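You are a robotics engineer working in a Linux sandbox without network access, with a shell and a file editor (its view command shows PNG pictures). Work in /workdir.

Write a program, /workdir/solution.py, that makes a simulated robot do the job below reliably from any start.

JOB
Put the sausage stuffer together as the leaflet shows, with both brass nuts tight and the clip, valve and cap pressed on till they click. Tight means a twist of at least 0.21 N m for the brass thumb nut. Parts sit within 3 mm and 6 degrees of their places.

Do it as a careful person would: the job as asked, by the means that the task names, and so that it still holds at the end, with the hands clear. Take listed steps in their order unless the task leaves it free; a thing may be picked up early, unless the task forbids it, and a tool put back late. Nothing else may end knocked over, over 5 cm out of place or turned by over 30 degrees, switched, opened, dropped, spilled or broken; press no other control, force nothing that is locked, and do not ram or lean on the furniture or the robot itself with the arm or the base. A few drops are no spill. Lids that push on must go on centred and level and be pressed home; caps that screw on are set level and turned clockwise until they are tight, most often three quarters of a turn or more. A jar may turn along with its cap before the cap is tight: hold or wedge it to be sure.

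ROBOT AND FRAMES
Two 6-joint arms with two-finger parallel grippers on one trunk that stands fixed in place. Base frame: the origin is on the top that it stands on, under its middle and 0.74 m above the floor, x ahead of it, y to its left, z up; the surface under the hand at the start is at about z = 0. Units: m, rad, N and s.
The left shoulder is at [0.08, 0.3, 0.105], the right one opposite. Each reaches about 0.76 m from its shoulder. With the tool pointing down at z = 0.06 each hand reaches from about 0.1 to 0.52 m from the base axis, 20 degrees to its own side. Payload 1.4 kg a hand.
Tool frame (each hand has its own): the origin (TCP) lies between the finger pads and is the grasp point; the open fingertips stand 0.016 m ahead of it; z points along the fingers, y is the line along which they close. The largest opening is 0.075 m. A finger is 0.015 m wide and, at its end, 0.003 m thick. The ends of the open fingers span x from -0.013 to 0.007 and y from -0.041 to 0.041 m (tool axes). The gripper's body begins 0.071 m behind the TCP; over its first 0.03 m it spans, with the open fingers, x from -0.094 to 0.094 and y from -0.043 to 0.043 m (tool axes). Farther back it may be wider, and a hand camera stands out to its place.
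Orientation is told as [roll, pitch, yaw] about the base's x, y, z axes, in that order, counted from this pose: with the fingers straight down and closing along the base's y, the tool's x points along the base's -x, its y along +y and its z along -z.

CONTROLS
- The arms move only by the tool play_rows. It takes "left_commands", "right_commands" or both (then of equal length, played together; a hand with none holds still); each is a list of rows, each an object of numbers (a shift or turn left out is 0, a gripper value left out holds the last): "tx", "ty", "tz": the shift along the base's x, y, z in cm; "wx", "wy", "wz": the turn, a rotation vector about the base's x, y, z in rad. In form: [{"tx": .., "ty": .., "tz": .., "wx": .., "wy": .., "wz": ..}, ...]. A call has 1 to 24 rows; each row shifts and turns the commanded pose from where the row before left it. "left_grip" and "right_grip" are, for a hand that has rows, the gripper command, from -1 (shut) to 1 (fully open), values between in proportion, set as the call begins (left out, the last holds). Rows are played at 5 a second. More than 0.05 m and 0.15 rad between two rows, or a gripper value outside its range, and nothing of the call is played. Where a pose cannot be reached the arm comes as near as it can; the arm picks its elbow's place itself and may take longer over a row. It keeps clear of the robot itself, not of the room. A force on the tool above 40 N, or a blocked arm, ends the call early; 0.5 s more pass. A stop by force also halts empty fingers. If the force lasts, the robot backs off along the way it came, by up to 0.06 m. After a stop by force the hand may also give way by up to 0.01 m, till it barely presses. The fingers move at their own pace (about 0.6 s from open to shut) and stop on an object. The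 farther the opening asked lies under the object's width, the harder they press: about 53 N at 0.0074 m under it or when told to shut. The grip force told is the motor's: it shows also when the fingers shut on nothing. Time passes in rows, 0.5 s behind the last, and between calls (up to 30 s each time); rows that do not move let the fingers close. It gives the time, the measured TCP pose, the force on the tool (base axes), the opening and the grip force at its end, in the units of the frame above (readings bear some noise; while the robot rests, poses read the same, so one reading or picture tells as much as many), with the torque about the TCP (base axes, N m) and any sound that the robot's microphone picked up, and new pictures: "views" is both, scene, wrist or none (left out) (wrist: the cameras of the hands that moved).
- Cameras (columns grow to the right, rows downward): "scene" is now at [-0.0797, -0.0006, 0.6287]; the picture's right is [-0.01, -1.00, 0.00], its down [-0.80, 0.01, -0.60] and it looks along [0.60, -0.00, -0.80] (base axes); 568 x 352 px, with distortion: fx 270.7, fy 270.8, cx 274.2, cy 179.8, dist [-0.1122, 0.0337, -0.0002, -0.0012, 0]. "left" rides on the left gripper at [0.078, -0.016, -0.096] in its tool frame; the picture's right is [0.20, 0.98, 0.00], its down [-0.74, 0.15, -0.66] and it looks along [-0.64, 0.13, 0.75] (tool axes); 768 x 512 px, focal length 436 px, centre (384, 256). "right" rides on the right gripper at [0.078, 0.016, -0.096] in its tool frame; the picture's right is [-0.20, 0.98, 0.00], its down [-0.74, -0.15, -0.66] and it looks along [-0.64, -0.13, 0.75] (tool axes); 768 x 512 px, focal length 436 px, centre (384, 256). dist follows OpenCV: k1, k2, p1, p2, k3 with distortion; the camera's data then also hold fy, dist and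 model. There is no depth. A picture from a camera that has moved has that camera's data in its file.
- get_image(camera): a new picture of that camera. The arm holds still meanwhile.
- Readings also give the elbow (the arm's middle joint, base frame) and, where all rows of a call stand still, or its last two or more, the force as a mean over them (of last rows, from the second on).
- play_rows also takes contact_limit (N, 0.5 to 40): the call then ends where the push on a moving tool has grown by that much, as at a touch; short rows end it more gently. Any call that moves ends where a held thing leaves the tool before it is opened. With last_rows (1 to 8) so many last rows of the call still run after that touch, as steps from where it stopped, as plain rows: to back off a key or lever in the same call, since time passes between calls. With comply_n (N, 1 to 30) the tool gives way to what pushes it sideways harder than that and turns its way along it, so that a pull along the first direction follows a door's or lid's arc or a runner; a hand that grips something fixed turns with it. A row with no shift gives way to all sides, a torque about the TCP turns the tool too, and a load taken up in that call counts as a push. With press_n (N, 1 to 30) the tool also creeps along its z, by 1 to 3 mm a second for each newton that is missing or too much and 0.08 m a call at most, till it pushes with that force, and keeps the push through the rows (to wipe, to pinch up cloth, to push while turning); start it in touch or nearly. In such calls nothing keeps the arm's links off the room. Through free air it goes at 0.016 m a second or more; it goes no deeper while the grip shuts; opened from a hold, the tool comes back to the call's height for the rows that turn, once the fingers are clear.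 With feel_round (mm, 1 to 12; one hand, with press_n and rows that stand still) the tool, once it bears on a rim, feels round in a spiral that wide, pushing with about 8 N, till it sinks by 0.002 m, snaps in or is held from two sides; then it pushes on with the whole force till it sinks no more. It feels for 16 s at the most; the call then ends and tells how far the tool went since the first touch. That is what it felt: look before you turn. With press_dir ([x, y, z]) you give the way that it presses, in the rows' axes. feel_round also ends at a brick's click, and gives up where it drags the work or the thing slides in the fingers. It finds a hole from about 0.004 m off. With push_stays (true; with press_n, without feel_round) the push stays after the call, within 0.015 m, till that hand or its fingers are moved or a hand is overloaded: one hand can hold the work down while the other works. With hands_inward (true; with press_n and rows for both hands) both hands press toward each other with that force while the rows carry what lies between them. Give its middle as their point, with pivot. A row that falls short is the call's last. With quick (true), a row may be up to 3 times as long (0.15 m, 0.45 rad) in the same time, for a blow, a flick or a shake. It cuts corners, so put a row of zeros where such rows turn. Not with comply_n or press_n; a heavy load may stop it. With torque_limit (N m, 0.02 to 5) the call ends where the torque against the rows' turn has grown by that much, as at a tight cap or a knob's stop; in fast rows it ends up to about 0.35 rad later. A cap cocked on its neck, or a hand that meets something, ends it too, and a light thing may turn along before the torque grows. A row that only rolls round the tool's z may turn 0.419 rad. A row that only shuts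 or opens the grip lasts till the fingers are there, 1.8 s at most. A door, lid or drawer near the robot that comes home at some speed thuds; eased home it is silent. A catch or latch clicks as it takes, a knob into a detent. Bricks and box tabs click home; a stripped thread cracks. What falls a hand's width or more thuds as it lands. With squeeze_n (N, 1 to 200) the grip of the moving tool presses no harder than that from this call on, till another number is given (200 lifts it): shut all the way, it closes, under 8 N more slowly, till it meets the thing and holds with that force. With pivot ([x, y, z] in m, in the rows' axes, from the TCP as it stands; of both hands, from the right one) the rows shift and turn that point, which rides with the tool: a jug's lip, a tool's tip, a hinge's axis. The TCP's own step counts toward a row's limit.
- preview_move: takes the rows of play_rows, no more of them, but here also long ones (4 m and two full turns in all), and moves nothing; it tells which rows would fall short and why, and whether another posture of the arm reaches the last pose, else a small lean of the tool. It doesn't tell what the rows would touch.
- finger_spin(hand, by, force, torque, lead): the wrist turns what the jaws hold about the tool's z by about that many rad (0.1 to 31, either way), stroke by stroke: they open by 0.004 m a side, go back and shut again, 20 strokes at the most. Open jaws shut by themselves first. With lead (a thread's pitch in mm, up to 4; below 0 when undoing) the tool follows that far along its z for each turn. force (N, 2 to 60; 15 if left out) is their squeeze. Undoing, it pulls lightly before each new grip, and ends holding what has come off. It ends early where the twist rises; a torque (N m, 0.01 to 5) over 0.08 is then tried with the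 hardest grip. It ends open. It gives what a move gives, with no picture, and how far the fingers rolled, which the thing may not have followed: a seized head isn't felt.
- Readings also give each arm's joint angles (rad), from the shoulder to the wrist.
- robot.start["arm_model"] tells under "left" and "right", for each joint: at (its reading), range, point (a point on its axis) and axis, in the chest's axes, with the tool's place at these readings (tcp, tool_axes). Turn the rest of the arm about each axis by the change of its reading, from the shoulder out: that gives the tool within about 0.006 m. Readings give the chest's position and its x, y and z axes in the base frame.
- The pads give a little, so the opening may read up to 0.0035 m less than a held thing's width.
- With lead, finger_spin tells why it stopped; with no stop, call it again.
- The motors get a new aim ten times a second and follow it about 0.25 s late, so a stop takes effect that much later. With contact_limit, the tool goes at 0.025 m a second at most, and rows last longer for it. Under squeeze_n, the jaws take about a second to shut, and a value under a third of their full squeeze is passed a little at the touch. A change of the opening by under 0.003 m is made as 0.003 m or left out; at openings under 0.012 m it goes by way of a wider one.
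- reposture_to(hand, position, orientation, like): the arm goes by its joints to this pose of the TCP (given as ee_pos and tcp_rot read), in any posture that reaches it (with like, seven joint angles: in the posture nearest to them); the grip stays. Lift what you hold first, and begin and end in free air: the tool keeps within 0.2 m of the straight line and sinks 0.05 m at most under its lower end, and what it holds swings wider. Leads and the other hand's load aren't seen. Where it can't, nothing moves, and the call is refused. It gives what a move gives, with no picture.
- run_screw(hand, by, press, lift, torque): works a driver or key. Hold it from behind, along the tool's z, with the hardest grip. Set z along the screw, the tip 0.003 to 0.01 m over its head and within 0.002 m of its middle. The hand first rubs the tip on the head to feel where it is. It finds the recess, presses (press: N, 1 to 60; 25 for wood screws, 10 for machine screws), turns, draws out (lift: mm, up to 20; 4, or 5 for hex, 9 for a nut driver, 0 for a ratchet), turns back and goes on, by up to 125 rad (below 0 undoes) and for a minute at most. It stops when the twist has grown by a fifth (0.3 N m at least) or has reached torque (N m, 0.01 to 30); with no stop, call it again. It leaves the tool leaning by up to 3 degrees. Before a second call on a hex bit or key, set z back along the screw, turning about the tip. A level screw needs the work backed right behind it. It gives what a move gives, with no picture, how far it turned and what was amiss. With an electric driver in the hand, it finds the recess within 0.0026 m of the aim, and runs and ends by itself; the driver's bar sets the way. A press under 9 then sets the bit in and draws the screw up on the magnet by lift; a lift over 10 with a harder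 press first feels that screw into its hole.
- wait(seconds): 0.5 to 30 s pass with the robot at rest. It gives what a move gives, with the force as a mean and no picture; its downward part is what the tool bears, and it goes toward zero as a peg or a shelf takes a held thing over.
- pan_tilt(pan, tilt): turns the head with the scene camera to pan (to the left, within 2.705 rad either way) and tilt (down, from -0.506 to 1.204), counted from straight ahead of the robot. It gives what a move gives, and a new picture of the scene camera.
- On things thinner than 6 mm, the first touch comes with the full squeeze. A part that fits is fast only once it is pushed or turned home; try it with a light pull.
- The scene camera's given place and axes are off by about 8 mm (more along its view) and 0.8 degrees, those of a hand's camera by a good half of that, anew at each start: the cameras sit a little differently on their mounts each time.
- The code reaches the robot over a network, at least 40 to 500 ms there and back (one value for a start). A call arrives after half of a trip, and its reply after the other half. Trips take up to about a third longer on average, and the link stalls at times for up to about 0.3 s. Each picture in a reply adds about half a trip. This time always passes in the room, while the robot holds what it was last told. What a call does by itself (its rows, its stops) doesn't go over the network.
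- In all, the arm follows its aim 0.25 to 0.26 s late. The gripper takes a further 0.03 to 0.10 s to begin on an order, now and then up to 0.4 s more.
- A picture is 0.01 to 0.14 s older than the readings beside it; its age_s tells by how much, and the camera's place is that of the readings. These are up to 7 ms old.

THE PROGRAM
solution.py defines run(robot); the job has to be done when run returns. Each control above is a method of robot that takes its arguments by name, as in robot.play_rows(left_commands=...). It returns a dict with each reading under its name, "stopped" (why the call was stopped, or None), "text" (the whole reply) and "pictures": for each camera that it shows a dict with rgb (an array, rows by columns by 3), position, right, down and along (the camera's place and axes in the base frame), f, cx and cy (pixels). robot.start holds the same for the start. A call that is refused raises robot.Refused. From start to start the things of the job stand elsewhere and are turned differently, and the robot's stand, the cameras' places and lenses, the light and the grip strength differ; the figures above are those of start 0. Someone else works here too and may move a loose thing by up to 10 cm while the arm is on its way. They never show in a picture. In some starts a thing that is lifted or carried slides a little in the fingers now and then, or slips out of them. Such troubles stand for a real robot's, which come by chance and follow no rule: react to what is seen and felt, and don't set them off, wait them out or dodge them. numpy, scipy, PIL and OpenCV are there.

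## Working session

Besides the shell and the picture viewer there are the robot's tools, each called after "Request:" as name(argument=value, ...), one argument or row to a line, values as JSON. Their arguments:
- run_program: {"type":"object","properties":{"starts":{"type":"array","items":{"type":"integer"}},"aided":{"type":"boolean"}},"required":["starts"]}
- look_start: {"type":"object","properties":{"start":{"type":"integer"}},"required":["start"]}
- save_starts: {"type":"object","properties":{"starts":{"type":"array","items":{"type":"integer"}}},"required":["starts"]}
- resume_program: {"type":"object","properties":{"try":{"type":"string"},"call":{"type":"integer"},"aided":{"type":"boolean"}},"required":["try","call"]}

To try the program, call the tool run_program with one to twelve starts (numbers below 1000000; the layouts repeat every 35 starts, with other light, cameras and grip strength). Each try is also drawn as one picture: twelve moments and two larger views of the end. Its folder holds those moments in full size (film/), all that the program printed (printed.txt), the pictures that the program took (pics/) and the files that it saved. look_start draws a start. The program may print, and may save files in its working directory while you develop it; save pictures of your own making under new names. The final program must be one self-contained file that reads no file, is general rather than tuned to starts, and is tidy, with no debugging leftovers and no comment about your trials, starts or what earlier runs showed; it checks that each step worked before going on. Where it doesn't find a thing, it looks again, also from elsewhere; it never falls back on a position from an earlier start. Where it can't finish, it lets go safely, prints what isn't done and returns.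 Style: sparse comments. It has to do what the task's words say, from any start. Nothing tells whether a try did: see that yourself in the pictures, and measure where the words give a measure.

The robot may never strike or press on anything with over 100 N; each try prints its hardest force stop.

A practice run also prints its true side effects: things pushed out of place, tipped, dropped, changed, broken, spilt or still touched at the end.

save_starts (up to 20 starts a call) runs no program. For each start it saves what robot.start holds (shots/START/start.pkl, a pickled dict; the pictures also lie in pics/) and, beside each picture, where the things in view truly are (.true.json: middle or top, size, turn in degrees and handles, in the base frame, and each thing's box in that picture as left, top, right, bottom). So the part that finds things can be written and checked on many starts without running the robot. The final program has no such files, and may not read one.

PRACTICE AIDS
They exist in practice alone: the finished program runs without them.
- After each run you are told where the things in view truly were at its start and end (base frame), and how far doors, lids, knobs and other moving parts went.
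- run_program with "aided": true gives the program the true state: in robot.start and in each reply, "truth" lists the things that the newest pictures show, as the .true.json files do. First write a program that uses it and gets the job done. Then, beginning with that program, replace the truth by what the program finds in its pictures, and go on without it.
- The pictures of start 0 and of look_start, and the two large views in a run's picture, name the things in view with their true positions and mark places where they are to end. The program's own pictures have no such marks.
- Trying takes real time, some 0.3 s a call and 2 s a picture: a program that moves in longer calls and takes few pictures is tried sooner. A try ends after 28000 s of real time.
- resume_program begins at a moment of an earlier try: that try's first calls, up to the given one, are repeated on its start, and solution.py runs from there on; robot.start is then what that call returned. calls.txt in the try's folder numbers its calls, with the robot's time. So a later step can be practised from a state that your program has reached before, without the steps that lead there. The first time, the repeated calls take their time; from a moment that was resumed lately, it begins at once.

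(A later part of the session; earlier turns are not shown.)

```bash
cd /workdir; cat src/j_plan.py
```

```text
# ---------------------------------------------------------------- planning paths, views and grasps

CRUISING_GAP, LEAST_GAP = 0.014, 0.0012
APPROACH, NEAR = 0.075, 0.028
NARROW, RELEASE = 0.007, 0.003
STOPOVER, DEAD_END = 2.5, 25
PAD_CORNERS = np.array([(-9, -14), (7, 15.5)])
HAND_CORNERS = np.array([(-0.008, 0.016, 1), (0.007, 0.016, 1), (-0.066, -0.059, 1), (-0.098, -0.067, 1),
                         (0.092, -0.086, 1)])

Hold = collections.namedtuple('Hold', 'arm tool site turn')
Move = collections.namedtuple('Move', 'body hold stopover')


def backed(T, distance):
    return T @ pose(-distance * EZ)


def detours(arm, ends, count, rng):
    """Joint angles scattered about the straight way between two postures, mostly above it."""
    between = ends[0] + np.clip(rng.uniform(-0.4, 1.4, (count, 1)), 0, 1) * (ends[1] - ends[0])
    scale = rng.uniform(0.05, 1, (count, 1))
    moved = shifted(forward(arm.side, between), scale * rng.normal((0, 0, 0.1), (0.11, 0.11, 0.06), (count, 3)))
    bent = between + scale * (rng.normal(0, 0.2, (count, 6)) / JOINT_WEIGHT ** 0.6 + (0, -0.3, -0.15, 0, 0, 0))
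    return np.r_[inverse(arm.side, moved), bent]


def plan_path(world, arm, goal):
    """Tool poses along straight joint moves that keep clear of everything; a lazy roadmap finds the corners."""
    load = apply(arm.held.local, arm.held.shape.cloud) if arm.held else None
    ends = np.array([arm.angles, inverse(arm.side, goal)])
    within_limits(ends[1])

    def margins(tools):
        return np.c_[world.clearance(arm, tools, arm.width, load), world.altitude(tools, arm.width, load)]

    def between(a, b, step):
        return forward(arm.side, np.linspace(a, b, int(abs((b - a) * JOINT_WEIGHT).max() / step) + 2)[1:])

    def free(tools):
        leeway = end_margins - 1.5 * MM + 0.2 * norm(tools[:, None, :3, 3] - end_poses[:, :3, 3])[..., None]
        good = (margins(tools) >= np.minimum(leeway.min(1), (CRUISING_GAP, world.floor))).all(1)
        if arm.held and arm.held.kind == 'barrel':
            good &= (tools @ arm.held.local)[:, 2, 2] > np.cos(28 * DEG)
        return good

    end_poses, rng = forward(arm.side, ends), np.random.default_rng(0)
    end_margins, nodes, checked = margins(end_poses), ends, {}
    exits = [exit for d in (0.025, 0.05, 0.09, 0.14) for exit in (shifted(end_poses, d * EZ), backed(end_poses, d))]
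    for count in (0, 20, 60, 150, 300):
        extra = detours(arm, ends, count, rng) if count else inverse(arm.side, np.concatenate(exits))
        extra = extra[arm.calibration.room(extra) > 0.04]
        for batch in np.array_split(extra, len(extra) // 50 + 1):
            nodes = np.r_[nodes, batch[free(forward(arm.side, batch))]] if len(batch) else nodes
        lengths = norm((nodes[:, None] - nodes) * JOINT_WEIGHT) + 0.05
        for (i, j), passable in checked.items():
            lengths[i, j] = lengths[j, i] = lengths[i, j] * passable
        for _ in range(40 + count):
            before = csgraph.dijkstra(lengths ** (1.5 if count > 20 else 1), indices=1, return_predecessors=True)[1]
            route = [0]
            while before[route[-1]] >= 0:
                route.append(before[route[-1]])
            if len(route) == 1:
                break
            for i, j in zip(route, route[1:]):
                if (i, j) not in checked:
                    checked[i, j] = free(between(nodes[i], nodes[j], 0.02)).all()
                if not checked[i, j]:
                    lengths[i, j] = lengths[j, i] = 0
                    break
            else:
                legs = [between(nodes[i], nodes[j], 0.035 if arm.held else 0.05) for i, j in zip(route, route[1:])]
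                return [T for leg in legs for T in (*leg, leg[-1])][:-1]
    raise Trouble('there is no free path')


def reach_cost(arm, tools, lenience=0):
    """A cost for being near a joint's limit at any of the poses along the last but two axis."""
    room = arm.calibration.room(inverse(arm.side, tools)).min(-1)
    return np.where(room > 0.045 - 0.035 * lenience, np.maximum(1 - room / 0.25, 0) ** 2 * 2.5, np.inf)


def gap_cost(gap, lenience=0):
    return np.where(gap > LEAST_GAP - 2 * MM * lenience, np.maximum(1 - gap / (6 * MM), 0) ** 2 * 4, np.inf)


def clutter_cost(world, tools, opening):
    return np.clip(-world.altitude(tools, opening) / 0.003, 0, 8)


def mishap_cost(world, tools):
    """A cost for tool poses like those at which something went wrong before."""
    cost = np.zeros(len(tools))
    for T in world.mishaps:
        apart = norm(tools[:, :3, 3] - T[:3, 3]) / 0.03, norm((tools[:, :3, :3] - T[:3, :3]).reshape(-1, 9)) / 0.6
        cost += 2 * np.exp(-apart[0] ** 2 - apart[1] ** 2)
    return cost


def plan_view(world, arm, marks, distance, unlike=(), subject=None, others=None, berth=0.04):
    """A tool pose whose camera shows the marks, from a direction unlike the given ones."""
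    middle = marks.mean(0)
    heading = np.arctan2(*(middle - shoulder(arm.side))[1::-1])
    grid = np.array(list(itertools.product(
        np.arange(-100, 101, 25), np.arange(-20, 81, 16), (-35, 0, 35), (-0.35, 0, 0.35), (1, 1.25, 1.5))))
    R = rz(heading) @ rx(grid[:, 2] * DEG) @ ry(-grid[:, 1] * DEG) @ rz(grid[:, 0] * DEG) @ TOOL_DOWN
    rays = unit(np.c_[grid[:, 3], np.full(len(grid), -0.27), np.ones(len(grid))]) @ arm.camera.local[:3, :3].T
    sights = np.einsum('nij,nj->ni', R, rays)
    tools = pose(middle - sights * distance * grid[:, 4:] - R @ arm.camera.local[:3, 3], R)
    cost = reach_cost(arm, tools[:, None]) + 0.3 * norm((inverse(arm.side, tools) - arm.angles) * JOINT_WEIGHT)
    cost += 1.5 * (grid[:, 4] - 1) + abs(grid[:, 3]) + 2 * (sights[:, 2] + 0.72) ** 2
    for direction in unlike:
        cost += 2.5 * (sights @ unit(direction)) ** 2
    order = np.argsort(cost)[:np.isfinite(cost).sum()]
    best, best_cost = None, np.inf
    for batch in np.split(order, range(60, len(order), 60)):
        if not len(batch) or cost[batch[0]] > best_cost:
            break
        batch = batch[world.altitude(tools[batch], arm.width) > world.floor + 0.01]
        for k in batch[world.clearance(arm, tools[batch], arm.width, others=others, berth=berth) > 0.018]:
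            if cost[k] < best_cost:
                camera = tools[k] @ arm.camera.local
                blockers = world.blockers(camera, subject)
                blockers[world.arms.index(arm)] = hand_mesh(arm.gap_mm), inv(arm.camera.local)
                p = apply(inv(camera), marks)
                lost = hidden(p, blockers, 4 * MM) | (abs(p[:, :2]) > p[:, 2:] * (0.82, 0.54)).any(1)
                if lost.mean() < 0.8 and cost[k] + 5 * lost.mean() < best_cost:
                    best, best_cost = tools[k], cost[k] + 5 * lost.mean()
    return best


class Grasps:
    """All the tool poses, in a part's frame, that pinch it at one of its sites."""

    def __init__(self, shape):
        poses, details, sites = [], [], []
        leans, offsets = np.arange(-170, 181, 10), list(itertools.product((-5, -1, 3), (5, 9, 12, 14.5, 17)))
        if shape.mesh.radius < 0.013:
            offsets = list(itertools.product(np.arange(-7, 6, 1.5), np.arange(9, 18, 1.5)))
        for site, flip, lean in itertools.product(shape.sites, (1, -1)[:1 + (len(shape.alike) == 1)],
                                                  leans[abs(leans) <= shape.lean]):
            y = flip * np.asarray(site.axis)
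            z = rot(y * lean * DEG) @ -EZ
            x = np.cross(y, z)
            face = np.array([u * site.half_length * np.cross(y, EZ) + v * site.half_height * EZ
                             for u in np.linspace(-1, 1, 9) for v in np.linspace(-1, 1, 9)]) @ np.c_[x, z]
            for offset in offsets:
                depth = np.minimum(face + offset - PAD_CORNERS[0], PAD_CORNERS[1] - face - offset).min(1)
                touch = face[depth > 1.5]
                if len(touch) and np.ptp(touch, axis=0).max() > 3:
                    weak = np.maximum(1 - norm(np.ptp(touch, axis=0)) / 14, 0) + np.maximum(1 - depth.max() / 6, 0)
                    cost = site.cost + 2 * weak ** 2 + (lean / 50) ** 2 + 0.02 * norm(np.subtract(offset, (-1, 6)))
                    poses.append(pose((site.centre - np.c_[x, z] @ offset) * MM, np.c_[x, y, z]))
                    details.append((site.width * MM, cost))
                    sites.append(site)
        poses, details = np.array(poses), np.array(details)
        keep = np.ones(len(poses), bool)
        for width, distance in itertools.product(set(details[:, 0]), (0, 0.012, 0.03)):
            for k in np.array_split(np.flatnonzero(keep & (details[:, 0] == width)), len(poses) // 200 + 1):
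                balls = placed_balls(backed(poses[k], distance), hand_balls(round(self.opening(width) / MM)))
                keep[k] = (shape.distance(balls[..., :3]) - balls[..., 3]).min(1) > 2 * MM
        self.poses, self.widths, self.costs = poses[keep], *details[keep].T
        self.sites = list(itertools.compress(sites, keep))

    @staticmethod
    def opening(width):
        return min(width + 0.014, FULL_OPENING)


@functools.lru_cache()
def grasps_of(shape):
    return Grasps(shape)


class Holds:
    """What it costs to take or leave a part at some poses with each grasp; collisions are checked on demand."""

    def __init__(self, world, arm, body, parts, rise, picking, holds=None, widths=None, ignore=()):
        grasps = grasps_of(body.shape)
        self.world, self.arm, self.parts, self.rise, self.picking = world, arm, parts, rise, picking
        self.holds, self.widths = (grasps.poses, grasps.widths) if holds is None else (holds, widths)
        self.lenience = holds is not None
        self.backs, self.ignore = (0.012, 0.035, APPROACH) if picking else (0.012, 0.04), (body, *ignore)
        upward = np.einsum('pi,hij->phj', parts[:, 2, :3], self.holds[:, :3]) + parts[:, None, 2, 3:] * (0, 0, 0, 1)
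        lowest = (upward[..., [0, 2, 3]] @ HAND_CORNERS.T).min(-1) - abs(upward[..., 1]) * (self.widths / 2 + 0.008)
        self.cost, self.checked = np.full(lowest.shape, np.inf), np.zeros(lowest.shape, bool)
        rows, columns = np.nonzero((upward[..., 2] < -0.15) & (lowest > LEAST_GAP - 3 * MM * self.lenience))
        tools = parts[rows] @ self.holds[columns]
        stations = np.stack([tools, shifted(tools, rise), backed(tools, self.backs[-1])], 1)
        self.cost[rows, columns] = (reach_cost(arm, stations, self.lenience) + 0.5 * (1 + upward[rows, columns, 2])
                                    + mishap_cost(world, tools))

    def gaps(self, tools, width, opening):
        stations = [(backed(tools, d), opening) for d in (0, *self.backs)]
        stations += [(shifted(tools, t * self.rise), width) for t in (0.5, 1)]
        gap, parked = np.full(len(tools), FAR), [forward(-self.arm.side, PARKED)]
        for poses, jaws in stations:
            left = gap > -2 * MM * self.lenience
            if left.any():
                gap[left] = np.minimum(gap[left], self.world.clearance(
                    self.arm, poses[left], jaws, ignore=self.ignore, others=parked, taper=12 if self.picking else 30))
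        return gap

    def confirm(self, rows, columns):
        fresh = ~self.checked[rows, columns]
        for width in set(self.widths[columns[fresh]]):
            k = fresh & (self.widths[columns] == width)
            tools = self.parts[rows[k]] @ self.holds[columns[k]]
            if self.picking:
                cost = gap_cost(self.gaps(tools, width, Grasps.opening(width)))
                tight = cost > 1.5
                cost[tight] = np.minimum(cost[tight], 1.5 + gap_cost(self.gaps(tools[tight], width, width + NARROW)))
            else:
                cost = gap_cost(self.gaps(tools, width, width + RELEASE) + 0.7 * MM, self.lenience)
            self.cost[rows[k], columns[k]] += cost + clutter_cost(self.world, tools, width)
        self.checked[rows, columns] = True


def cheapest(base, *ends):
    """The grasp that costs least at all ends together: its cost, its index and the pose to use at each end."""
    while True:
        total = base + sum(end.cost.min(0) for end in ends)
        order = np.argsort(total)[:min(24, np.isfinite(total).sum())]
        if not len(order):
            return np.inf, None, None
        rows = [end.cost[:, order].argmin(0) for end in ends]
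        if all(end.checked[r[0], order[0]] for end, r in zip(ends, rows)):
            return total[order[0]], order[0], [r[0] for r in rows]
        for end, r in zip(ends, rows):
            end.confirm(r, order)


def free_spots(world, body):
    """Places on the table, within easy reach, that leave room round a part."""
    spots = np.array(list(itertools.product(np.arange(0.14, 0.47, 0.02), np.arange(-0.38, 0.39, 0.02), [0.01])))
    room = np.min([norm(spots[:, :2] - shoulder(side)[:2]) - 0.11 for side in (1, -1)], 0)
    room = np.minimum(room, ground_value(ndimage.distance_transform_edt(world.relief == 0) * GROUND_CELL, spots) - 0.02)
    for other in world.bodies:
        if other.known and other is not body:
            room = np.minimum(room, cKDTree(apply(other.T, other.shape.cloud)[:, :2]).query(spots[:, :2])[0])
    spare, chosen = room - body.shape.mesh.radius, []
    for k in np.argsort(0.1 * abs(spots[:, 0] - 0.3) - np.minimum(spare, 0.05)):
        if spare[k] > 0.018 and all(norm(spots[k] - c) > 0.075 for c in chosen):
            chosen.append(spots[k])
    return np.array(chosen[:12]).reshape(-1, 3) * (1, 1, 0)


def resting_poses(shape, spots, rests, step=30):
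    poses = []
    for rest in rests:
        centred = shifted(rest, apply(rest, shape.mesh.centre) * (-1, -1, 0))
        turns = rz(np.arange(0, 1 if shape.round and abs(rest[2, 2]) > 0.9 else 360, step) * DEG)
        poses += [pose(spot, R) @ centred for spot in spots for R in turns]
    return np.array(poses).reshape(-1, 4, 4)


def best_leg(body, starts, ends):
    """The cost of the best way to carry a part from one set of poses to another, and the hold for it."""
    grasps = grasps_of(body.shape)
    legs = [(*cheapest(grasps.costs, start, end), start) for start, end in zip(starts, ends)]
    cost, grasp, rows, start = min(legs, key=lambda leg: leg[0])
    if grasp is None:
        return np.inf, None
    turn = body.shape.alike[rows[0]]
    return cost, Hold(start.arm, turn @ grasps.poses[grasp], grasps.sites[grasp], turn)


def holds_at(world, body, T, rise, picking, ignore=()):
    return [Holds(world, arm, body, T @ body.shape.alike, rise, picking, ignore=ignore) for arm in world.arms]


def plan_stopover(world, body, picks, seats, limit):
    """The cheapest move to a free place on the table, counting the way on to the seats if any are given."""
    shape, costs = body.shape, grasps_of(body.shape).costs
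    stops = resting_poses(shape, free_spots(world, body), shape.rests if shape.round else shape.rests[:1])
    holds = [holds_at(world, body, T, 0.03 * EZ, True) for T in stops]

    def hope(there):
        first, second = (min((costs + a.cost.min(0) + b.cost.min(0)).min() for a, b in zip(there, ends))
                         for ends in (picks, seats or there))
        return STOPOVER + first + min(second, DEAD_END)

    move, hopes = None, np.array([hope(there) for there in holds])
    for _ in range(25):
        if not len(hopes) or hopes.min() >= limit:
            break
        k = hopes.argmin()
        cost, hold = best_leg(body, picks, holds[k])
        cost += STOPOVER + min(best_leg(body, holds[k], seats or holds[k])[0], DEAD_END)
        if cost < limit:
            limit, move = cost, Move(body, hold, stops[k])
        hopes = np.array([hope(there) if old < limit else old for old, there in zip(hopes, holds)])
        hopes[k] = np.inf
    return move


def plan_move(world, body, seat, rise):
    """The next move toward seating a part: straight there, by way of the table, or clearing away a neighbour."""
    lift = lift_for(world, body)
    picks, seats = holds_at(world, body, body.T, lift, True), holds_at(world, body, seat, rise, False)
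    cost, hold = best_leg(body, picks, seats)
    move = Move(body, hold, None) if hold else None
    if best_leg(body, picks, picks)[1]:
        least = best_leg(body, seats, seats)[0]
        if cost > least + STOPOVER:
            move = plan_stopover(world, body, picks, seats, cost) or move
        return move
    loose = [other for other in world.bodies if other.known and other.shape.sites and not other.fitted
             and other is not body]
    loose.sort(key=lambda other: norm(other.middle - body.middle) - other.shape.mesh.radius)
    for count in (1, 2):
        for others in itertools.combinations(loose[:4], count):
            picks = holds_at(world, body, body.T, lift, True, others)
            if best_leg(body, picks, picks)[1]:
                for other in others:
                    move = move or plan_stopover(world, other, holds_at(world, other, other.T, lift_for(world, other),
                                                                        True), None, np.inf)
            if move:
                return move
    return None


def lift_for(world, body):
    """How far a part has to go straight up to come free of where it is."""
    heights = np.arange(0.02, 0.11, 0.005)
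    gaps = np.full(len(heights), FAR)
    cloud = apply(body.T, body.shape.cloud) + heights[:, None, None] * EZ
    for other in world.bodies:
        if other.known and other is not body and other.kind != 'leaflet':
            gaps = np.minimum(gaps, other.shape.distance(apply(inv(other.T), cloud)).min(1))
    return (heights[np.argmax(gaps > 6 * MM)] + 0.008) * EZ
```

```bash
cd /workdir; cat src/m_handle.py
```

```text
# ---------------------------------------------------------------- handling parts

GENTLY = dict(contact_limit=12)


def travel(world, arm, goal, then=(), **options):
    """Takes a hand to a pose, provided that the robot will let it go on from there as planned."""
    for _ in range(4):
        path = plan_path(world, arm, goal)
        if arm.allowed(path) and (not len(then) or arm.allowed(path[::-1][::len(path) // 16 + 1][::-1] + list(then))):
            stopped = arm.follow(path, **options)
            world.other(arm).barred.clear()
            if stopped:
                raise Trouble(f'the {arm.name} arm was stopped on its way: {stopped}')
            return
        if world.clearance(arm, np.array([goal, *then]), arm.width, ignore=world.bodies).min() < -5 * MM:
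            break
    raise Trouble(f'the {arm.name} arm would meet the robot')


def park(world, arm):
    if norm(arm.angles - PARKED) > 0.2:
        travel(world, arm, forward(arm.side, PARKED))


def marks_of(body):
    points = body.shape.cloud
    return apply(body.T, points[np.linspace(0, len(points) - 1, 16).astype(int)])


def go_and_see(world, arm, marks, distance, **wishes):
    """Brings an arm's camera to where it shows the marks; False if there is no such place."""
    for _ in range(3):
        view = plan_view(world, arm, marks, distance, **wishes)
        if view is None:
            break
        try:
            travel(world, arm, view)
            return True
        except Trouble as trouble:
            note('no view', trouble)
            arm.barred.append(inverse(arm.side, view))
    return False


def take_hold(world, body, hold):
    """Makes a part ride with the hand that has closed on it, lined up between the pads."""
    arm, site = hold.arm, hold.site
    body.origin, body.rivals = body.T if body.parent is None else body.origin, []
    body.put(body.guess(), 0, arm.calibration)
    centre = apply(hold.turn, np.multiply(site.centre, MM))
    lever = adjoint(pose(centre, inv(body.local)[:3, :3]))
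    body.loosen(lever @ spread((0.5, 2, 0.5), (3, 1.5, 3)) @ lever.T)
    across = body.local[1, :3]
    rows, misses, widths = [np.r_[across, np.cross(centre, across)]], [-apply(body.local, centre)[1]], [0.3 * MM]
    for direction, half in ((np.cross(site.axis, EZ), site.half_length), (EZ, site.half_height)):
        if half > 2 and body.kind != 'horn':
            direction = hold.turn[:3, :3] @ direction
            rows.append(np.r_[0, 0, 0, np.cross(direction, across)])
            misses.append(-direction @ across)
            widths.append(1.2 * DEG)
    rows = np.array(rows) / np.array(widths)[:, None]
    world.belief.absorb(arm.calibration.guess().inverse() @ body.guess(), rows.T @ rows,
                        rows.T @ np.divide(misses, widths))
    arm.held, arm.grasped, arm.held_width = body, centre, arm.width
    arm.changed_load()


def allow_sliding(arm, shift, turn):
    lever = adjoint(pose(arm.grasped, inv(arm.held.local)[:3, :3]))
    arm.held.loosen(lever @ spread((shift, 0.1, shift), (0.2 * turn, turn, 0.2 * turn)) @ lever.T)


def check_held(world, arm, shift=1.0, turn=2.5):
    """Looks at the part in a hand, allowing for it having slid between the pads."""
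    for scale in (1, 6):
        if arm.empty:
            raise Trouble(f'the {arm.held.kind} has slipped out')
        allow_sliding(arm, scale * shift, scale * turn)
        if arm.held in world.look(arm, arm.held):
            return
    raise Trouble(f'the {arm.held.kind} does not show in the hand')


def approach_gap(world, arm, tool, opening):
    return world.clearance(arm, np.array([backed(tool, d) for d in (0, 0.006, 0.012, 0.02, 0.035)]), opening).min()


def best_opening(world, arm, tool, width):
    """The opening that leaves most room on both sides of the fingers."""
    openings = np.minimum(width + np.array([NARROW, 0.01, 0.014, 0.02, 0.028]), FULL_OPENING)
    return max(openings, key=lambda jaws: min(approach_gap(world, arm, tool, jaws), 7 * MM) - 0.02 * jaws)


def reach_round(world, body, hold, onward):
    """Puts the open fingers round a part, correcting the aim from ever closer looks."""
    arm, planned = hold.arm, body.T @ hold.tool
    park(world, world.other(arm))
    opening = best_opening(world, arm, planned, hold.site.width * MM)
    travel(world, arm, backed(planned, APPROACH), [planned, shifted(planned, onward)], **arm.jaws(opening))
    for distance in (NEAR, 0.012):
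        body.loosen(body.upright_spread((0.7, 0.7, 0.1), (0.1, 0.1, 1)))
        if body not in world.look(arm, body):
            raise Missing(body)
        goal = body.T @ hold.tool
        note('pick', body.kind, twist_between(planned, goal), 'opening', opening / MM)
        if (norm(goal[:3, 3] - planned[:3, 3]) > 10 * MM or norm(twist_between(planned, goal)[3:]) > 15 * DEG
                or approach_gap(world, arm, goal, opening) < 0.3 * MM or reach_cost(arm, goal[None], 1) == np.inf):
            raise Trouble(f'the {body.kind} lies otherwise than planned for')
        arm.settle(backed(goal, distance), within=distance / 8, tries=2, **({} if distance == NEAR else GENTLY))
    arm.glide(goal, 0.004, **GENTLY)
    arm.settle(goal, within=1.3 * MM, tries=2, **GENTLY)
    note('at grasp', arm.miss(goal, np.zeros(3)) @ goal[:3, :3] / MM)
    if norm(arm.miss(goal, np.zeros(3))) > 3 * MM:
        world.mishaps.append(goal)
        raise Trouble(f'the fingers did not get round the {body.kind}')
    return opening


def grasp(world, body, hold, onward):
    arm, opening = hold.arm, reach_round(world, body, hold, onward)
    arm.grip(0)
    note('width', arm.width / MM, hold.site.width)
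    if not -4.5 < arm.width / MM - hold.site.width < 2.5 or arm.width < 1 * MM:
        arm.grip(opening)
        world.mishaps.append(arm.T)
        raise Trouble(f'the fingers did not close on the {body.kind}')
    take_hold(world, body, hold)


def pick(world, body, hold):
    arm, lift = hold.arm, lift_for(world, body)
    grasp(world, body, hold, lift)
    stopped = arm.glide(shifted(arm.T, lift), 0.006)
    if stopped:
        raise Trouble(f'the {body.kind} did not come up: {stopped}')
    check_held(world, arm, 0.5, 2)


def best_place(world, arm, places, rise):
    """Of some poses for a held part, the index of the one that it is best put at."""
    ends = Holds(world, arm, arm.held, places, rise, False, inv(arm.held.local)[None], np.array([arm.width]))
    rows = cheapest(0, ends)[2]
    if rows is None:
        raise Trouble(f'the {arm.held.kind} cannot be put there as it is held')
    return rows[0]


def let_go(world, arm, parent=None):
    """Opens a hand as far as there is room and draws it back."""
    body = arm.held
    body.put(body.guess(), body.upright_spread(0.6, 1.2), parent)
    arm.held = None
    way = np.array([backed(arm.T, d) for d in (0, 0.012, 0.04)])
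    openings = np.minimum(arm.width + np.array([0.016, 0.011, 0.007, 0.0045]), FULL_OPENING)
    roomy = [jaws for jaws in openings if world.clearance(arm, way, jaws, ignore=(body,)).min() > 1.5 * MM]
    arm.grip(roomy[0] if roomy else openings[-1])
    arm.changed_load()
    arm.follow(line(arm.T, way[1], 0.003) + line(way[1], way[2], 0.008))


def put_down(world, arm, places):
    """Stands the held part on the best of some free places."""
    body = arm.held
    places = (places[:, None] @ body.shape.alike).reshape(-1, 4, 4)
    T = places[best_place(world, arm, places, 0.03 * EZ)]
    world.mishaps.append(T @ inv(body.local))
    travel(world, arm, shifted(T, 0.03 * EZ) @ inv(body.local))
    check_held(world, arm)
    arm.settle(shifted(T, 0.006 * EZ) @ inv(body.local), within=1.5 * MM)
    arm.glide(shifted(T, -0.001 * EZ) @ inv(body.local), 0.003, contact_limit=8)
    note('put down', (body.T - T)[:3, 3] / MM)
    if norm(body.middle - apply(T, body.shape.mesh.centre)) > 6 * MM:
        arm.glide(shifted(arm.T, 0.025 * EZ))
        raise Trouble(f'something is in the way of the {body.kind}')
    world.mishaps.pop()
    let_go(world, arm)
    body.loosen(body.upright_spread((1.5, 1.5, 1), 3))
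    rest_on_table(world, body)
    if body not in world.look(arm, body):
        raise Missing(body)


def rest_on_table(world, body):
    """Takes in that a part lies on the table in the nearest of its resting poses."""
    up = body.T[2, :3]
    ways = [rest @ turn for rest in body.shape.rests for turn in body.shape.alike]
    rest = max(ways, key=lambda T: T[2, :3] @ up)
    if body.shape.round and abs(rest[2, 2]) < 0.9:
        rest = rest @ pose(R=rz(swing(up * (1, 1, 0), rest[2, :3])[2]))
    level = turned(body.T, swing(body.T[:3, :3] @ rest[2, :3], EZ), body.middle)
    level[2, 3] = rest[2, 3] + 0.01 * (level[2, 3] - rest[2, 3] > 0.006)
    world.belief.tie(body.guess(), level, body.upright_spread((300, 300, 0.3), (0.4, 0.4, 300)))


def watch(world, arm, step, way):
    """Brings the other hand's camera to where it shows a seat from the side, clear of a hand's way."""
    observer, mouth = world.other(arm), apply(step.seat, step.nose) + step.entry * step.out
    marks = np.r_[marks_of(step.body)[::2], mouth + 0.012 * ALL_ROUND[::3, 0]]
    for berth in (0.045, 0.08):
        if not go_and_see(world, observer, marks, 0.22, unlike=[mouth - arm.camera.T[:3, 3]], subject=step.body,
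                          others=[arm.T, *way], berth=berth):
            break
        if arm.allowed(way):
            return True
        arm.barred.clear()
    park(world, observer)
    return False


class Insertion:
    """Guides a held part onto its seat, watched by both hands' cameras."""

    def __init__(self, world, arm, step):
        self.world, self.arm, self.step, self.body = world, arm, step, step.body
        self.watched, self.clicks_before, alike = False, world.clicks, step.body.shape.alike
        self.turn = step.turn if step.engaged else alike[best_place(world, arm, step.seat @ alike, step.rise)]

    def goal(self, height):
        return shifted(self.step.seat @ self.turn, height * self.step.out) @ inv(self.body.local)

    @property
    def nose(self):
        return apply(self.body.local @ inv(self.turn), self.step.nose)

    @property
    def clicked(self):
        return self.step.clicks and self.world.clicks > self.clicks_before

    def look(self):
        if self.arm.held and self.arm.empty:
            raise Trouble(f'the {self.body.kind} has slipped out')
        cameras = (self.arm, self.world.other(self.arm))[:1 + self.watched]
        seen = [self.body in self.world.look(arm, self.body, self.step.parent) for arm in cameras]
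        note('look', self.step.name, self.step.error())
        return any(seen)

    def touched(self):
        self.arm.calibration.bend()
        allow_sliding(self.arm, 0.3, 1)
        self.look()

    def hover(self):
        way = [self.goal(0), backed(self.goal(0), 0.04)]
        if not self.step.engaged:
            travel(self.world, self.arm, self.goal(self.step.entry + 0.012), way)
        check_held(self.world, self.arm)
        self.watched = watch(self.world, self.arm, self.step, way)

    def enter(self):
        """Lines the part up and lowers it a little way in; after some misses it feels for the opening."""
        arm, step = self.arm, self.step
        for attempt in range(6):
            arm.settle(self.goal(step.entry + 0.007), self.nose, 2 * MM, 2)
            self.look()
            arm.glide(self.goal(step.entry + 0.003), 0.002)
            self.look()
            stopped = arm.glide(self.goal(step.entry - step.dip - 2 * MM), 0.0015, contact_limit=7)
            self.touched()
            note('probe', bool(stopped), 'in by', (step.entry - step.height) / MM)
            if attempt % 3 == 2 and not (step.engaged or self.clicked):
                arm.play([arm.aim] * 3, press_n=8, feel_round=3, press_dir=list(-step.out))
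                self.touched()
                note('felt', step.error())
            if step.engaged or self.clicked:
                return
        raise Trouble(f'the {self.body.kind} does not go in')

    def slide(self):
        for _ in range(3):
            before = self.step.height
            if self.clicked:
                break
            stopped = self.arm.glide(self.goal(-1.5 * MM), 0.003, contact_limit=10)
            self.touched()
            note('slid', bool(stopped))
            if self.step.height < 2 * MM or self.step.height > before - 2 * MM or self.body.kind == 'nut':
                break

    def press(self):
        """Pushes harder and harder, up to the step's force or a click."""
        arm, step, base = self.arm, self.step, self.arm.aim
        if self.clicked or not step.push:
            return
        for force in np.arange(6, 1.4 * step.push, 5):
            stopped = arm.lean(base, -force * step.out, self.nose)
            note('pressed', force, arm.force, step.error())
            if stopped or self.clicked or arm.force @ step.out > step.push:
                break
        arm.relax()
        self.touched()

    def withdraw(self):
        self.arm.glide(self.goal(self.step.entry + 0.01), 0.003, contact_limit=15)

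    @property
    def home(self):
        return self.clicked if self.step.clicks else self.step.height < (12 if self.body.kind == 'nut' else 3) * MM

    def run(self):
        """Gives whether the part is seen, or was heard, to be on its seat once the hand has let go."""
        step = self.step
        self.hover()
        for again in (True, False):
            if not step.engaged:
                try:
                    self.enter()
                except Trouble:
                    self.world.mishaps.append(self.goal(0))
                    self.withdraw()
                    raise
            self.slide()
            self.press()
            if self.home or not again:
                break
            self.withdraw()
        let_go(self.world, self.arm, step.parent)
        self.body.loosen(self.body.upright_spread((0.5, 0.5, 2), 1))
        if self.clicked:
            self.body.put(step.parent.guess() @ (step.local @ self.turn), spread(0.5, 1), step.parent)
        if not self.look() and not self.clicked:
            raise Missing(self.body)
        return self.clicked if step.clicks else step.seated()


class Screwing:
    """Turns a nut down its post in strokes about the upright, with the hand leaning as it has to."""

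    TURNS = rz(-np.arange(48) * 7.5 * DEG)
    OPENING, SQUEEZE, DRAG, TIGHT = 0.038, 18, 0.17, 0.33

    def __init__(self, world, step):
        self.world, self.step, self.nut = world, step, step.body
        self.arm, self.tools = self.longest_stroke()

    def on_axis(self, height):
        return shifted(self.step.seat, height * self.step.out)

    def longest_stroke(self):
        """The arm and the tool poses, in the seat's frame, of the best clockwise stroke."""
        world, grasps, options = self.world, grasps_of(self.nut.shape), []
        leans = np.round(np.arctan2(grasps.poses[:, 1, 2], -grasps.poses[:, 2, 2]) / DEG)
        lowest = placed_balls(grasps.poses, hand_balls(30))[..., 2].min(1)
        for arm, lean in itertools.product(world.arms, np.unique(leans[abs(leans) < 75])):
            usable = np.flatnonzero((leans == lean) & (lowest > 3 * MM))
            if not len(usable):
                continue
            k = usable[grasps.costs[usable].argmin()]
            tools = pose(R=self.TURNS) @ grasps.poses[k]
            placed, parked = self.on_axis(0) @ tools, [forward(-arm.side, PARKED)]
            good = arm.calibration.room(inverse(arm.side, np.stack([placed, shifted(placed, 0.012 * EZ)]))).min(0) > 0.1
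            good &= mishap_cost(world, placed) < 1.5
            if good.any():
                good[good] = world.clearance(arm, placed[good], self.OPENING, ignore=[self.nut], others=parked,
                                             taper=30) > 2 * MM
            runs = ndimage.label(np.tile(good, 2))[0]
            if runs.any():
                run = np.flatnonzero(runs == np.bincount(runs)[1:].argmax() + 1)[:24] % len(tools)
                options.append((len(run) - 0.7 * grasps.costs[k], arm, tools[run]))
                note('stroke option', arm.name, lean, len(run), grasps.costs[k])
        if not options or max(len(option[2]) for option in options) < 5:
            raise Trouble('there is no room to turn the nut')
        return max(options, key=lambda option: option[0])[1:]

    def progress(self, tools):
        return np.argmin([norm(twist_between(self.arm.T, T)[3:]) for T in tools])

    def swing_to(self, index):
        """Takes the open fingers round the nut to a pose of the stroke."""
        arm, tools = self.arm, self.on_axis(max(self.step.height, 0)) @ self.tools
        way = np.linspace(self.progress(tools), index, abs(self.progress(tools) - index) + 1).astype(int)
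        if arm.follow(shifted(tools[way], 1 * MM * EZ), wait=2, rest=1, **arm.jaws(self.OPENING)):
            raise Trouble('the hand was stopped on its way round the nut')
        if norm(arm.miss(tools[index], np.zeros(3))) > 2.5 * MM:
            arm.settle(tools[index], within=2 * MM, tries=2)

    def take(self, squeeze):
        """Grips the nut at the start of a stroke and gives the stroke's poses."""
        self.swing_to(0)
        self.arm.grip(0, squeeze)
        if abs(self.arm.width - 0.0275) > 3 * MM:
            raise Trouble('the fingers did not close on the nut')
        return self.on_axis(max(self.step.height, 0) - 0.5 * MM) @ self.tools

    def twist(self, tools):
        """Turns through some poses and gives the twist that is left standing; None if the turn was cut short."""
        stopped = self.arm.follow(tools, free=False, rest=3)
        note('turned', self.progress(self.on_axis(0) @ self.tools), 'torque', self.arm.torque, 'force', self.arm.force, 'width', self.arm.width / MM)
        return None if stopped else self.arm.torque @ self.step.out

    def measure(self):
        self.nut.loosen(spread((0.1, 0.1, 1), 0.1))
        self.arm.calibration.bend()
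        self.world.look(self.arm, self.nut, self.step.parent)
        note('look', self.step.error(), [t['centre'] + [t['yaw']] for t in DEV['reply'].get('truth', []) if 'nut' in t['name']])

    def run_down(self):
        """Turns with a light grip, which slips when the nut has landed."""
        for count in range(int(12 * len(self.TURNS) / len(self.tools))):
            twist = self.twist(self.take(self.SQUEEZE))
            dragging = twist is None or twist > self.DRAG
            if dragging or count % 2:
                self.measure()
            if self.step.height < (3 if dragging else 1) * MM:
                return
        raise Trouble('the nut does not run down its thread')

    def tighten(self):
        """Turns with the full grip, bit by bit, and lets go while the twist stands."""
        for _ in range(int(3 * len(self.TURNS) / len(self.tools))):
            tools, firm = self.take(200), 0
            for k in range(1, len(tools), 3):
                twist = self.twist(tools[k:k + 3])
                if twist is None:
                    break
                firm = firm + 1 if twist > self.TIGHT else 0
                if firm == 2:
                    self.arm.grip(self.OPENING)
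                    return
        raise Trouble('the nut does not get tight')

    def run(self):
        world, arm, step = self.world, self.arm, self.step
        door = arm.calibration.room(inverse(arm.side, backed(step.seat @ self.tools, APPROACH))).argmax()
        self.nut.put(step.parent.guess() @ (inv(step.parent.T) @ self.on_axis(step.height)), spread(0.5, 0.5), step.parent)
        reach_round(world, self.nut, Hold(arm, self.tools[door], self.nut.shape.sites[0], np.eye(4)), 0 * EZ)
        try:
            self.run_down()
            self.tighten()
        finally:
            self.swing_to(door)
            arm.glide(backed(arm.T, 0.04), 0.006)
        self.measure()
        return step.seated()
```

```bash
cd /workdir; cat dev/hooks.py; cat dev/l.sh; cat build.py
```

```text
# ================================================================ dev hooks
import pickle, resource, time, traceback, base64, zlib, io
np.set_printoptions(linewidth=220, suppress=True, precision=2)
DEV = dict(calls=0, log=[], looks=[], out=None, time=0, world=None)


def note(*items):
    if DEV.get('held') is not None:
        return DEV['held'].append(items)
    text = []
    if items[0] == 'candidate':
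        items = ('      cand', items[1].kind, items[2], 'shown', items[3], 'apart', items[4], apply(items[5].camera.T @ items[2].T, items[1].shape.mesh.centre) / MM)
    for x in items:
        if isinstance(x, np.ndarray) and x.shape == (6,):
            x = '[%.1f %.1f %.1f | %.1f %.1f %.1f]' % (*x[:3] / MM, *x[3:] / DEG)
        elif isinstance(x, (float, np.floating)):
            x = '%.2f' % x
        text.append(str(x))
    if DEV['out']:
        DEV['out'].write('#%d %.0fs %s\n' % (DEV['calls'], DEV['time'], ' '.join(text)))
        DEV['out'].flush()


class Recorder:
    def __init__(self, robot):
        self.robot, self.start, self.Refused = robot, robot.start, robot.Refused
        if CONFIG.get('state'):
            left, right = robot.get_image(camera='left'), robot.get_image(camera='right')
            self.start = dict(robot.start, pictures={**left['pictures'], **right['pictures']})
        self.keep('start', {}, self.start)

    def keep(self, name, kw, reply):
        slim = dict(reply)
        slim['pictures'] = {k: {a: b for a, b in v.items() if a != 'rgb'} for k, v in reply.get('pictures', {}).items()}
        DEV['log'].append((DEV['calls'], name, kw, slim))
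        things = reply.get('truth') or []
        for t in things['things'] if isinstance(things, dict) else things:
            DEV.setdefault('truth', {})[t['name'], t['centre'][0] > 0 and 'nut' in t['name'] and tuple(np.round(t['centre'], 2))] = t
        DEV['time'], DEV['reply'] = reply.get('time_s', DEV['time']), reply

    def __getattr__(self, name):
        def call(**kw):
            reply = getattr(self.robot, name)(**kw)
            DEV['calls'] += 1
            self.keep(name, kw, reply)
            odd = [t for t in reply["text"].splitlines() if not t.startswith(("stops so far", 'left_', 'right_', 'left joi', 'right joi', 'time_s', 'chest', 'head', 'every row', 'stops so far'))]
            if odd and name != 'get_image':
                note('   reply:', re.sub('; the commanded pose now[^/]*', '', ' / '.join(odd))[:300])
            return reply
        return call


def snapshot(world):
    state = dict(P=world.belief.P, calls=DEV['calls'], relief=world.relief, head=world.head.local, arms=[], bodies=[],
                 grids=(world.unseen.astype(np.float16), world.clutter.astype(np.float16), world.paper), more=[(b.rivals, b.sights[:1] + b.sights[1:][-30:], b.ghosts, b.origin) for b in world.bodies])
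    owners = [a.calibration for a in world.arms] + world.bodies
    for a in world.arms:
        state['arms'].append((a.calibration.values, a.calibration.q, a.calibration.slack, a.camera.local, a.aim, a.bias,
                              a.table_tone, a.doubt, world.bodies.index(a.held) if a.held else None,
                              getattr(a, 'grasped', None)))
    for b in world.bodies:
        state['bodies'].append((b.local, owners.index(b.parent) if b.parent else None, b.known, b.fitted))
    return pickle.loads(pickle.dumps(state))


def checkpoint(world, name):
    pickle.dump(snapshot(world), open('state_%04d_%s.pkl' % (DEV['calls'], name.replace(' ', '_')), 'wb'))


_look = World.look
world_relief = lambda w: w.relief


def _logged_look(self, arm, *focus):
    before = snapshot(self)
    found = _look(self, arm, *focus)
    before['P'], before['relief'], before['grids'] = before['P'].astype(np.float32), world_relief(self), None
    DEV['looks'].append((DEV['calls'], arm.name, [self.bodies.index(b) for b in focus], before,
                         dict(snapshot(self), P=None, grids=None, relief=before['relief']), [a.width for a in self.arms]))
    return found


World.look = _logged_look


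def restore(world, state):
    owners = [a.calibration for a in world.arms] + world.bodies
    world.belief.P, world.relief, world.head.local, DEV['calls'] = state['P'], state.get('relief', world.relief), state['head'], state['calls']
    for a, s in zip(world.arms, state['arms']):
        (a.calibration.values, a.calibration.q, a.calibration.slack, a.camera.local, a.aim, a.bias, a.table_tone,
         a.doubt, held, a.grasped) = s
        a.calibration.cached = None
        a.held = None if held is None else world.bodies[held]
    for b, (b.local, parent, b.known, b.fitted) in zip(world.bodies, state['bodies']):
        b.parent = None if parent is None else owners[parent]
    if state.get('grids'):
        world.unseen, world.clutter, world.paper = state['grids'][0].astype(float), state['grids'][1].astype(float), state['grids'][2]
    for b, more in zip(world.bodies, state.get('more', [([], [EX, EY], [], None)] * 20)):
        b.rivals, b.sights, b.ghosts, b.origin = [list(m) for m in more[:3]] + [more[3]]


_measure = World.measure
Sighting.__str__ = lambda s: 'sup %.2f col %.2f len %d sur %.1f' % (s.support, s.colour, s.length, s.surprise)


def _logged_measure(self, picture, camera, body, in_focus):
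    before, DEV['held'] = body.T, []
    try:
        there = _measure(self, picture, camera, body, in_focus)
    finally:
        held, DEV['held'] = DEV['held'], None
    for items in held:
        if items[-1] or not there:
            note(*items[:3], 'LOOSE' if items[3] else '', twist_between(before, body.T) if there else '')
    return there


World.measure = _logged_measure


_do_step, _run, _survey = do_step, run, survey


def do_step(world, step):
    if step.body.fitted:
        return
    checkpoint(world, step.name)
    if step.name == CONFIG.get('stop'):
        raise KeyboardInterrupt
    note('=====', step.name)
    _do_step(world, step)


def survey(world):
    DEV['world'] = world
    if CONFIG.get('state'):
        restore(world, pickle.loads(zlib.decompress(base64.b64decode(CONFIG['state']))))
        DEV['calls'] += 2
    else:
        _survey(world)
        DEV['survey'] = 'survey %.0fs %d views' % (DEV['time'], len(DEV['looks']))
        if CONFIG.get('inspect'):
            for b in world.known:
                try:
                    inspect(world, b)
                except Trouble as trouble:
                    note('TROUBLE', trouble)
        report = []
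        for b in world.bodies:
            ts = [t for t in DEV.get('truth', {}).values() if TN.get(t['name']) == b.kind]
            if not b.known:
                report.append(b.kind + ':NONE')
            elif ts:
                t = min(ts, key=lambda t: norm(b.middle - t['centre']))
                Ts = truth_poses(t)[1]
                d, a = norm(b.middle - apply(Ts[0], b.shape.mesh.centre)) / MM, min(b.shape.angle_between(b.T, T) for T in Ts) / DEG
                note('found', b.kind, b.middle / MM, d, a, len(b.rivals), b.certain)
                if d > (4 if b.kind != 'leaflet' else 40) or a > (6 if len(Ts) == 1 else 20) or (CONFIG.get('inspect') and not b.certain):
                    report.append('%s:%.0fmm/%.0fdeg/r%d' % (b.kind, d, a, len(b.rivals)))
        print(DEV['survey'], *report)
    for step in leaflet_steps(world):
        if step.name in CONFIG.get('skip', ()):
            step.body.fitted = True


def run(robot):
    DEV['out'] = open('log.txt', 'w')
    t0 = time.time()
    try:
        _run(Recorder(robot))
    except KeyboardInterrupt:
        pass
    except Exception:
        note(traceback.format_exc())
        print(traceback.format_exc().splitlines()[-1])
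    print('calls', DEV['calls'], 'robot %.0fs real %.0fs cpu %.0fs' % (DEV['time'], time.time() - t0, time.process_time()),
          'MB', resource.getrusage(0).ru_maxrss >> 10)
    checkpoint(DEV['world'], 'end')
    pickle.dump(DEV['log'], open('log.pkl', 'wb'))
    pickle.dump(DEV['looks'], open('looks.pkl', 'wb'))
#!/bin/bash
# l.sh RUN [from-pattern] [all]
f=$(ls -d /workdir/runs/$1*|head -1)/log.txt
if [ -n "$3" ]; then cat $f; else grep -v "saw \|found \|^ *\^\|^ *~\|^    [a-zA-Z_]" $f; fi | sed -n "/${2:-.}/,\$p" | sed 's/File "solution.py", //' | cut -c1-170
#!/usr/bin/env python3
"""build.py final | build.py [truth=1] [stop=NAME] [skip=a,b] [state=FILE] [extra=FILE]"""
import sys,glob,re,base64,zlib
src=''.join(open(f).read() for f in sorted(glob.glob('/workdir/src/*.py')))
if sys.argv[1:]==['final']:
    src=re.sub(r'^ *note\(.*\)\n','',src,flags=re.M)
    assert 'note(' not in src
else:
    cfg=dict(a.split('=',1) for a in sys.argv[1:])
    if 'skip' in cfg: cfg['skip']=cfg['skip'].split(',')
    if 'state' in cfg:
        f,=glob.glob(cfg['state']); print('resume at call',int(re.search(r'state_(\d+)',f).group(1)),f)
        cfg['state']=base64.b64encode(zlib.compress(open(f,'rb').read())).decode()
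    t=open('/workdir/dev/truth.py').read(); t=t[:t.index('def show')]
    src+='\n\nCONFIG=%r\n'%cfg+t+open('/workdir/dev/hooks.py').read()
    if 'extra' in cfg: src+=open(cfg['extra']).read()
compile(src,'solution.py','exec'); open('/workdir/solution.py','w').write(src)
```

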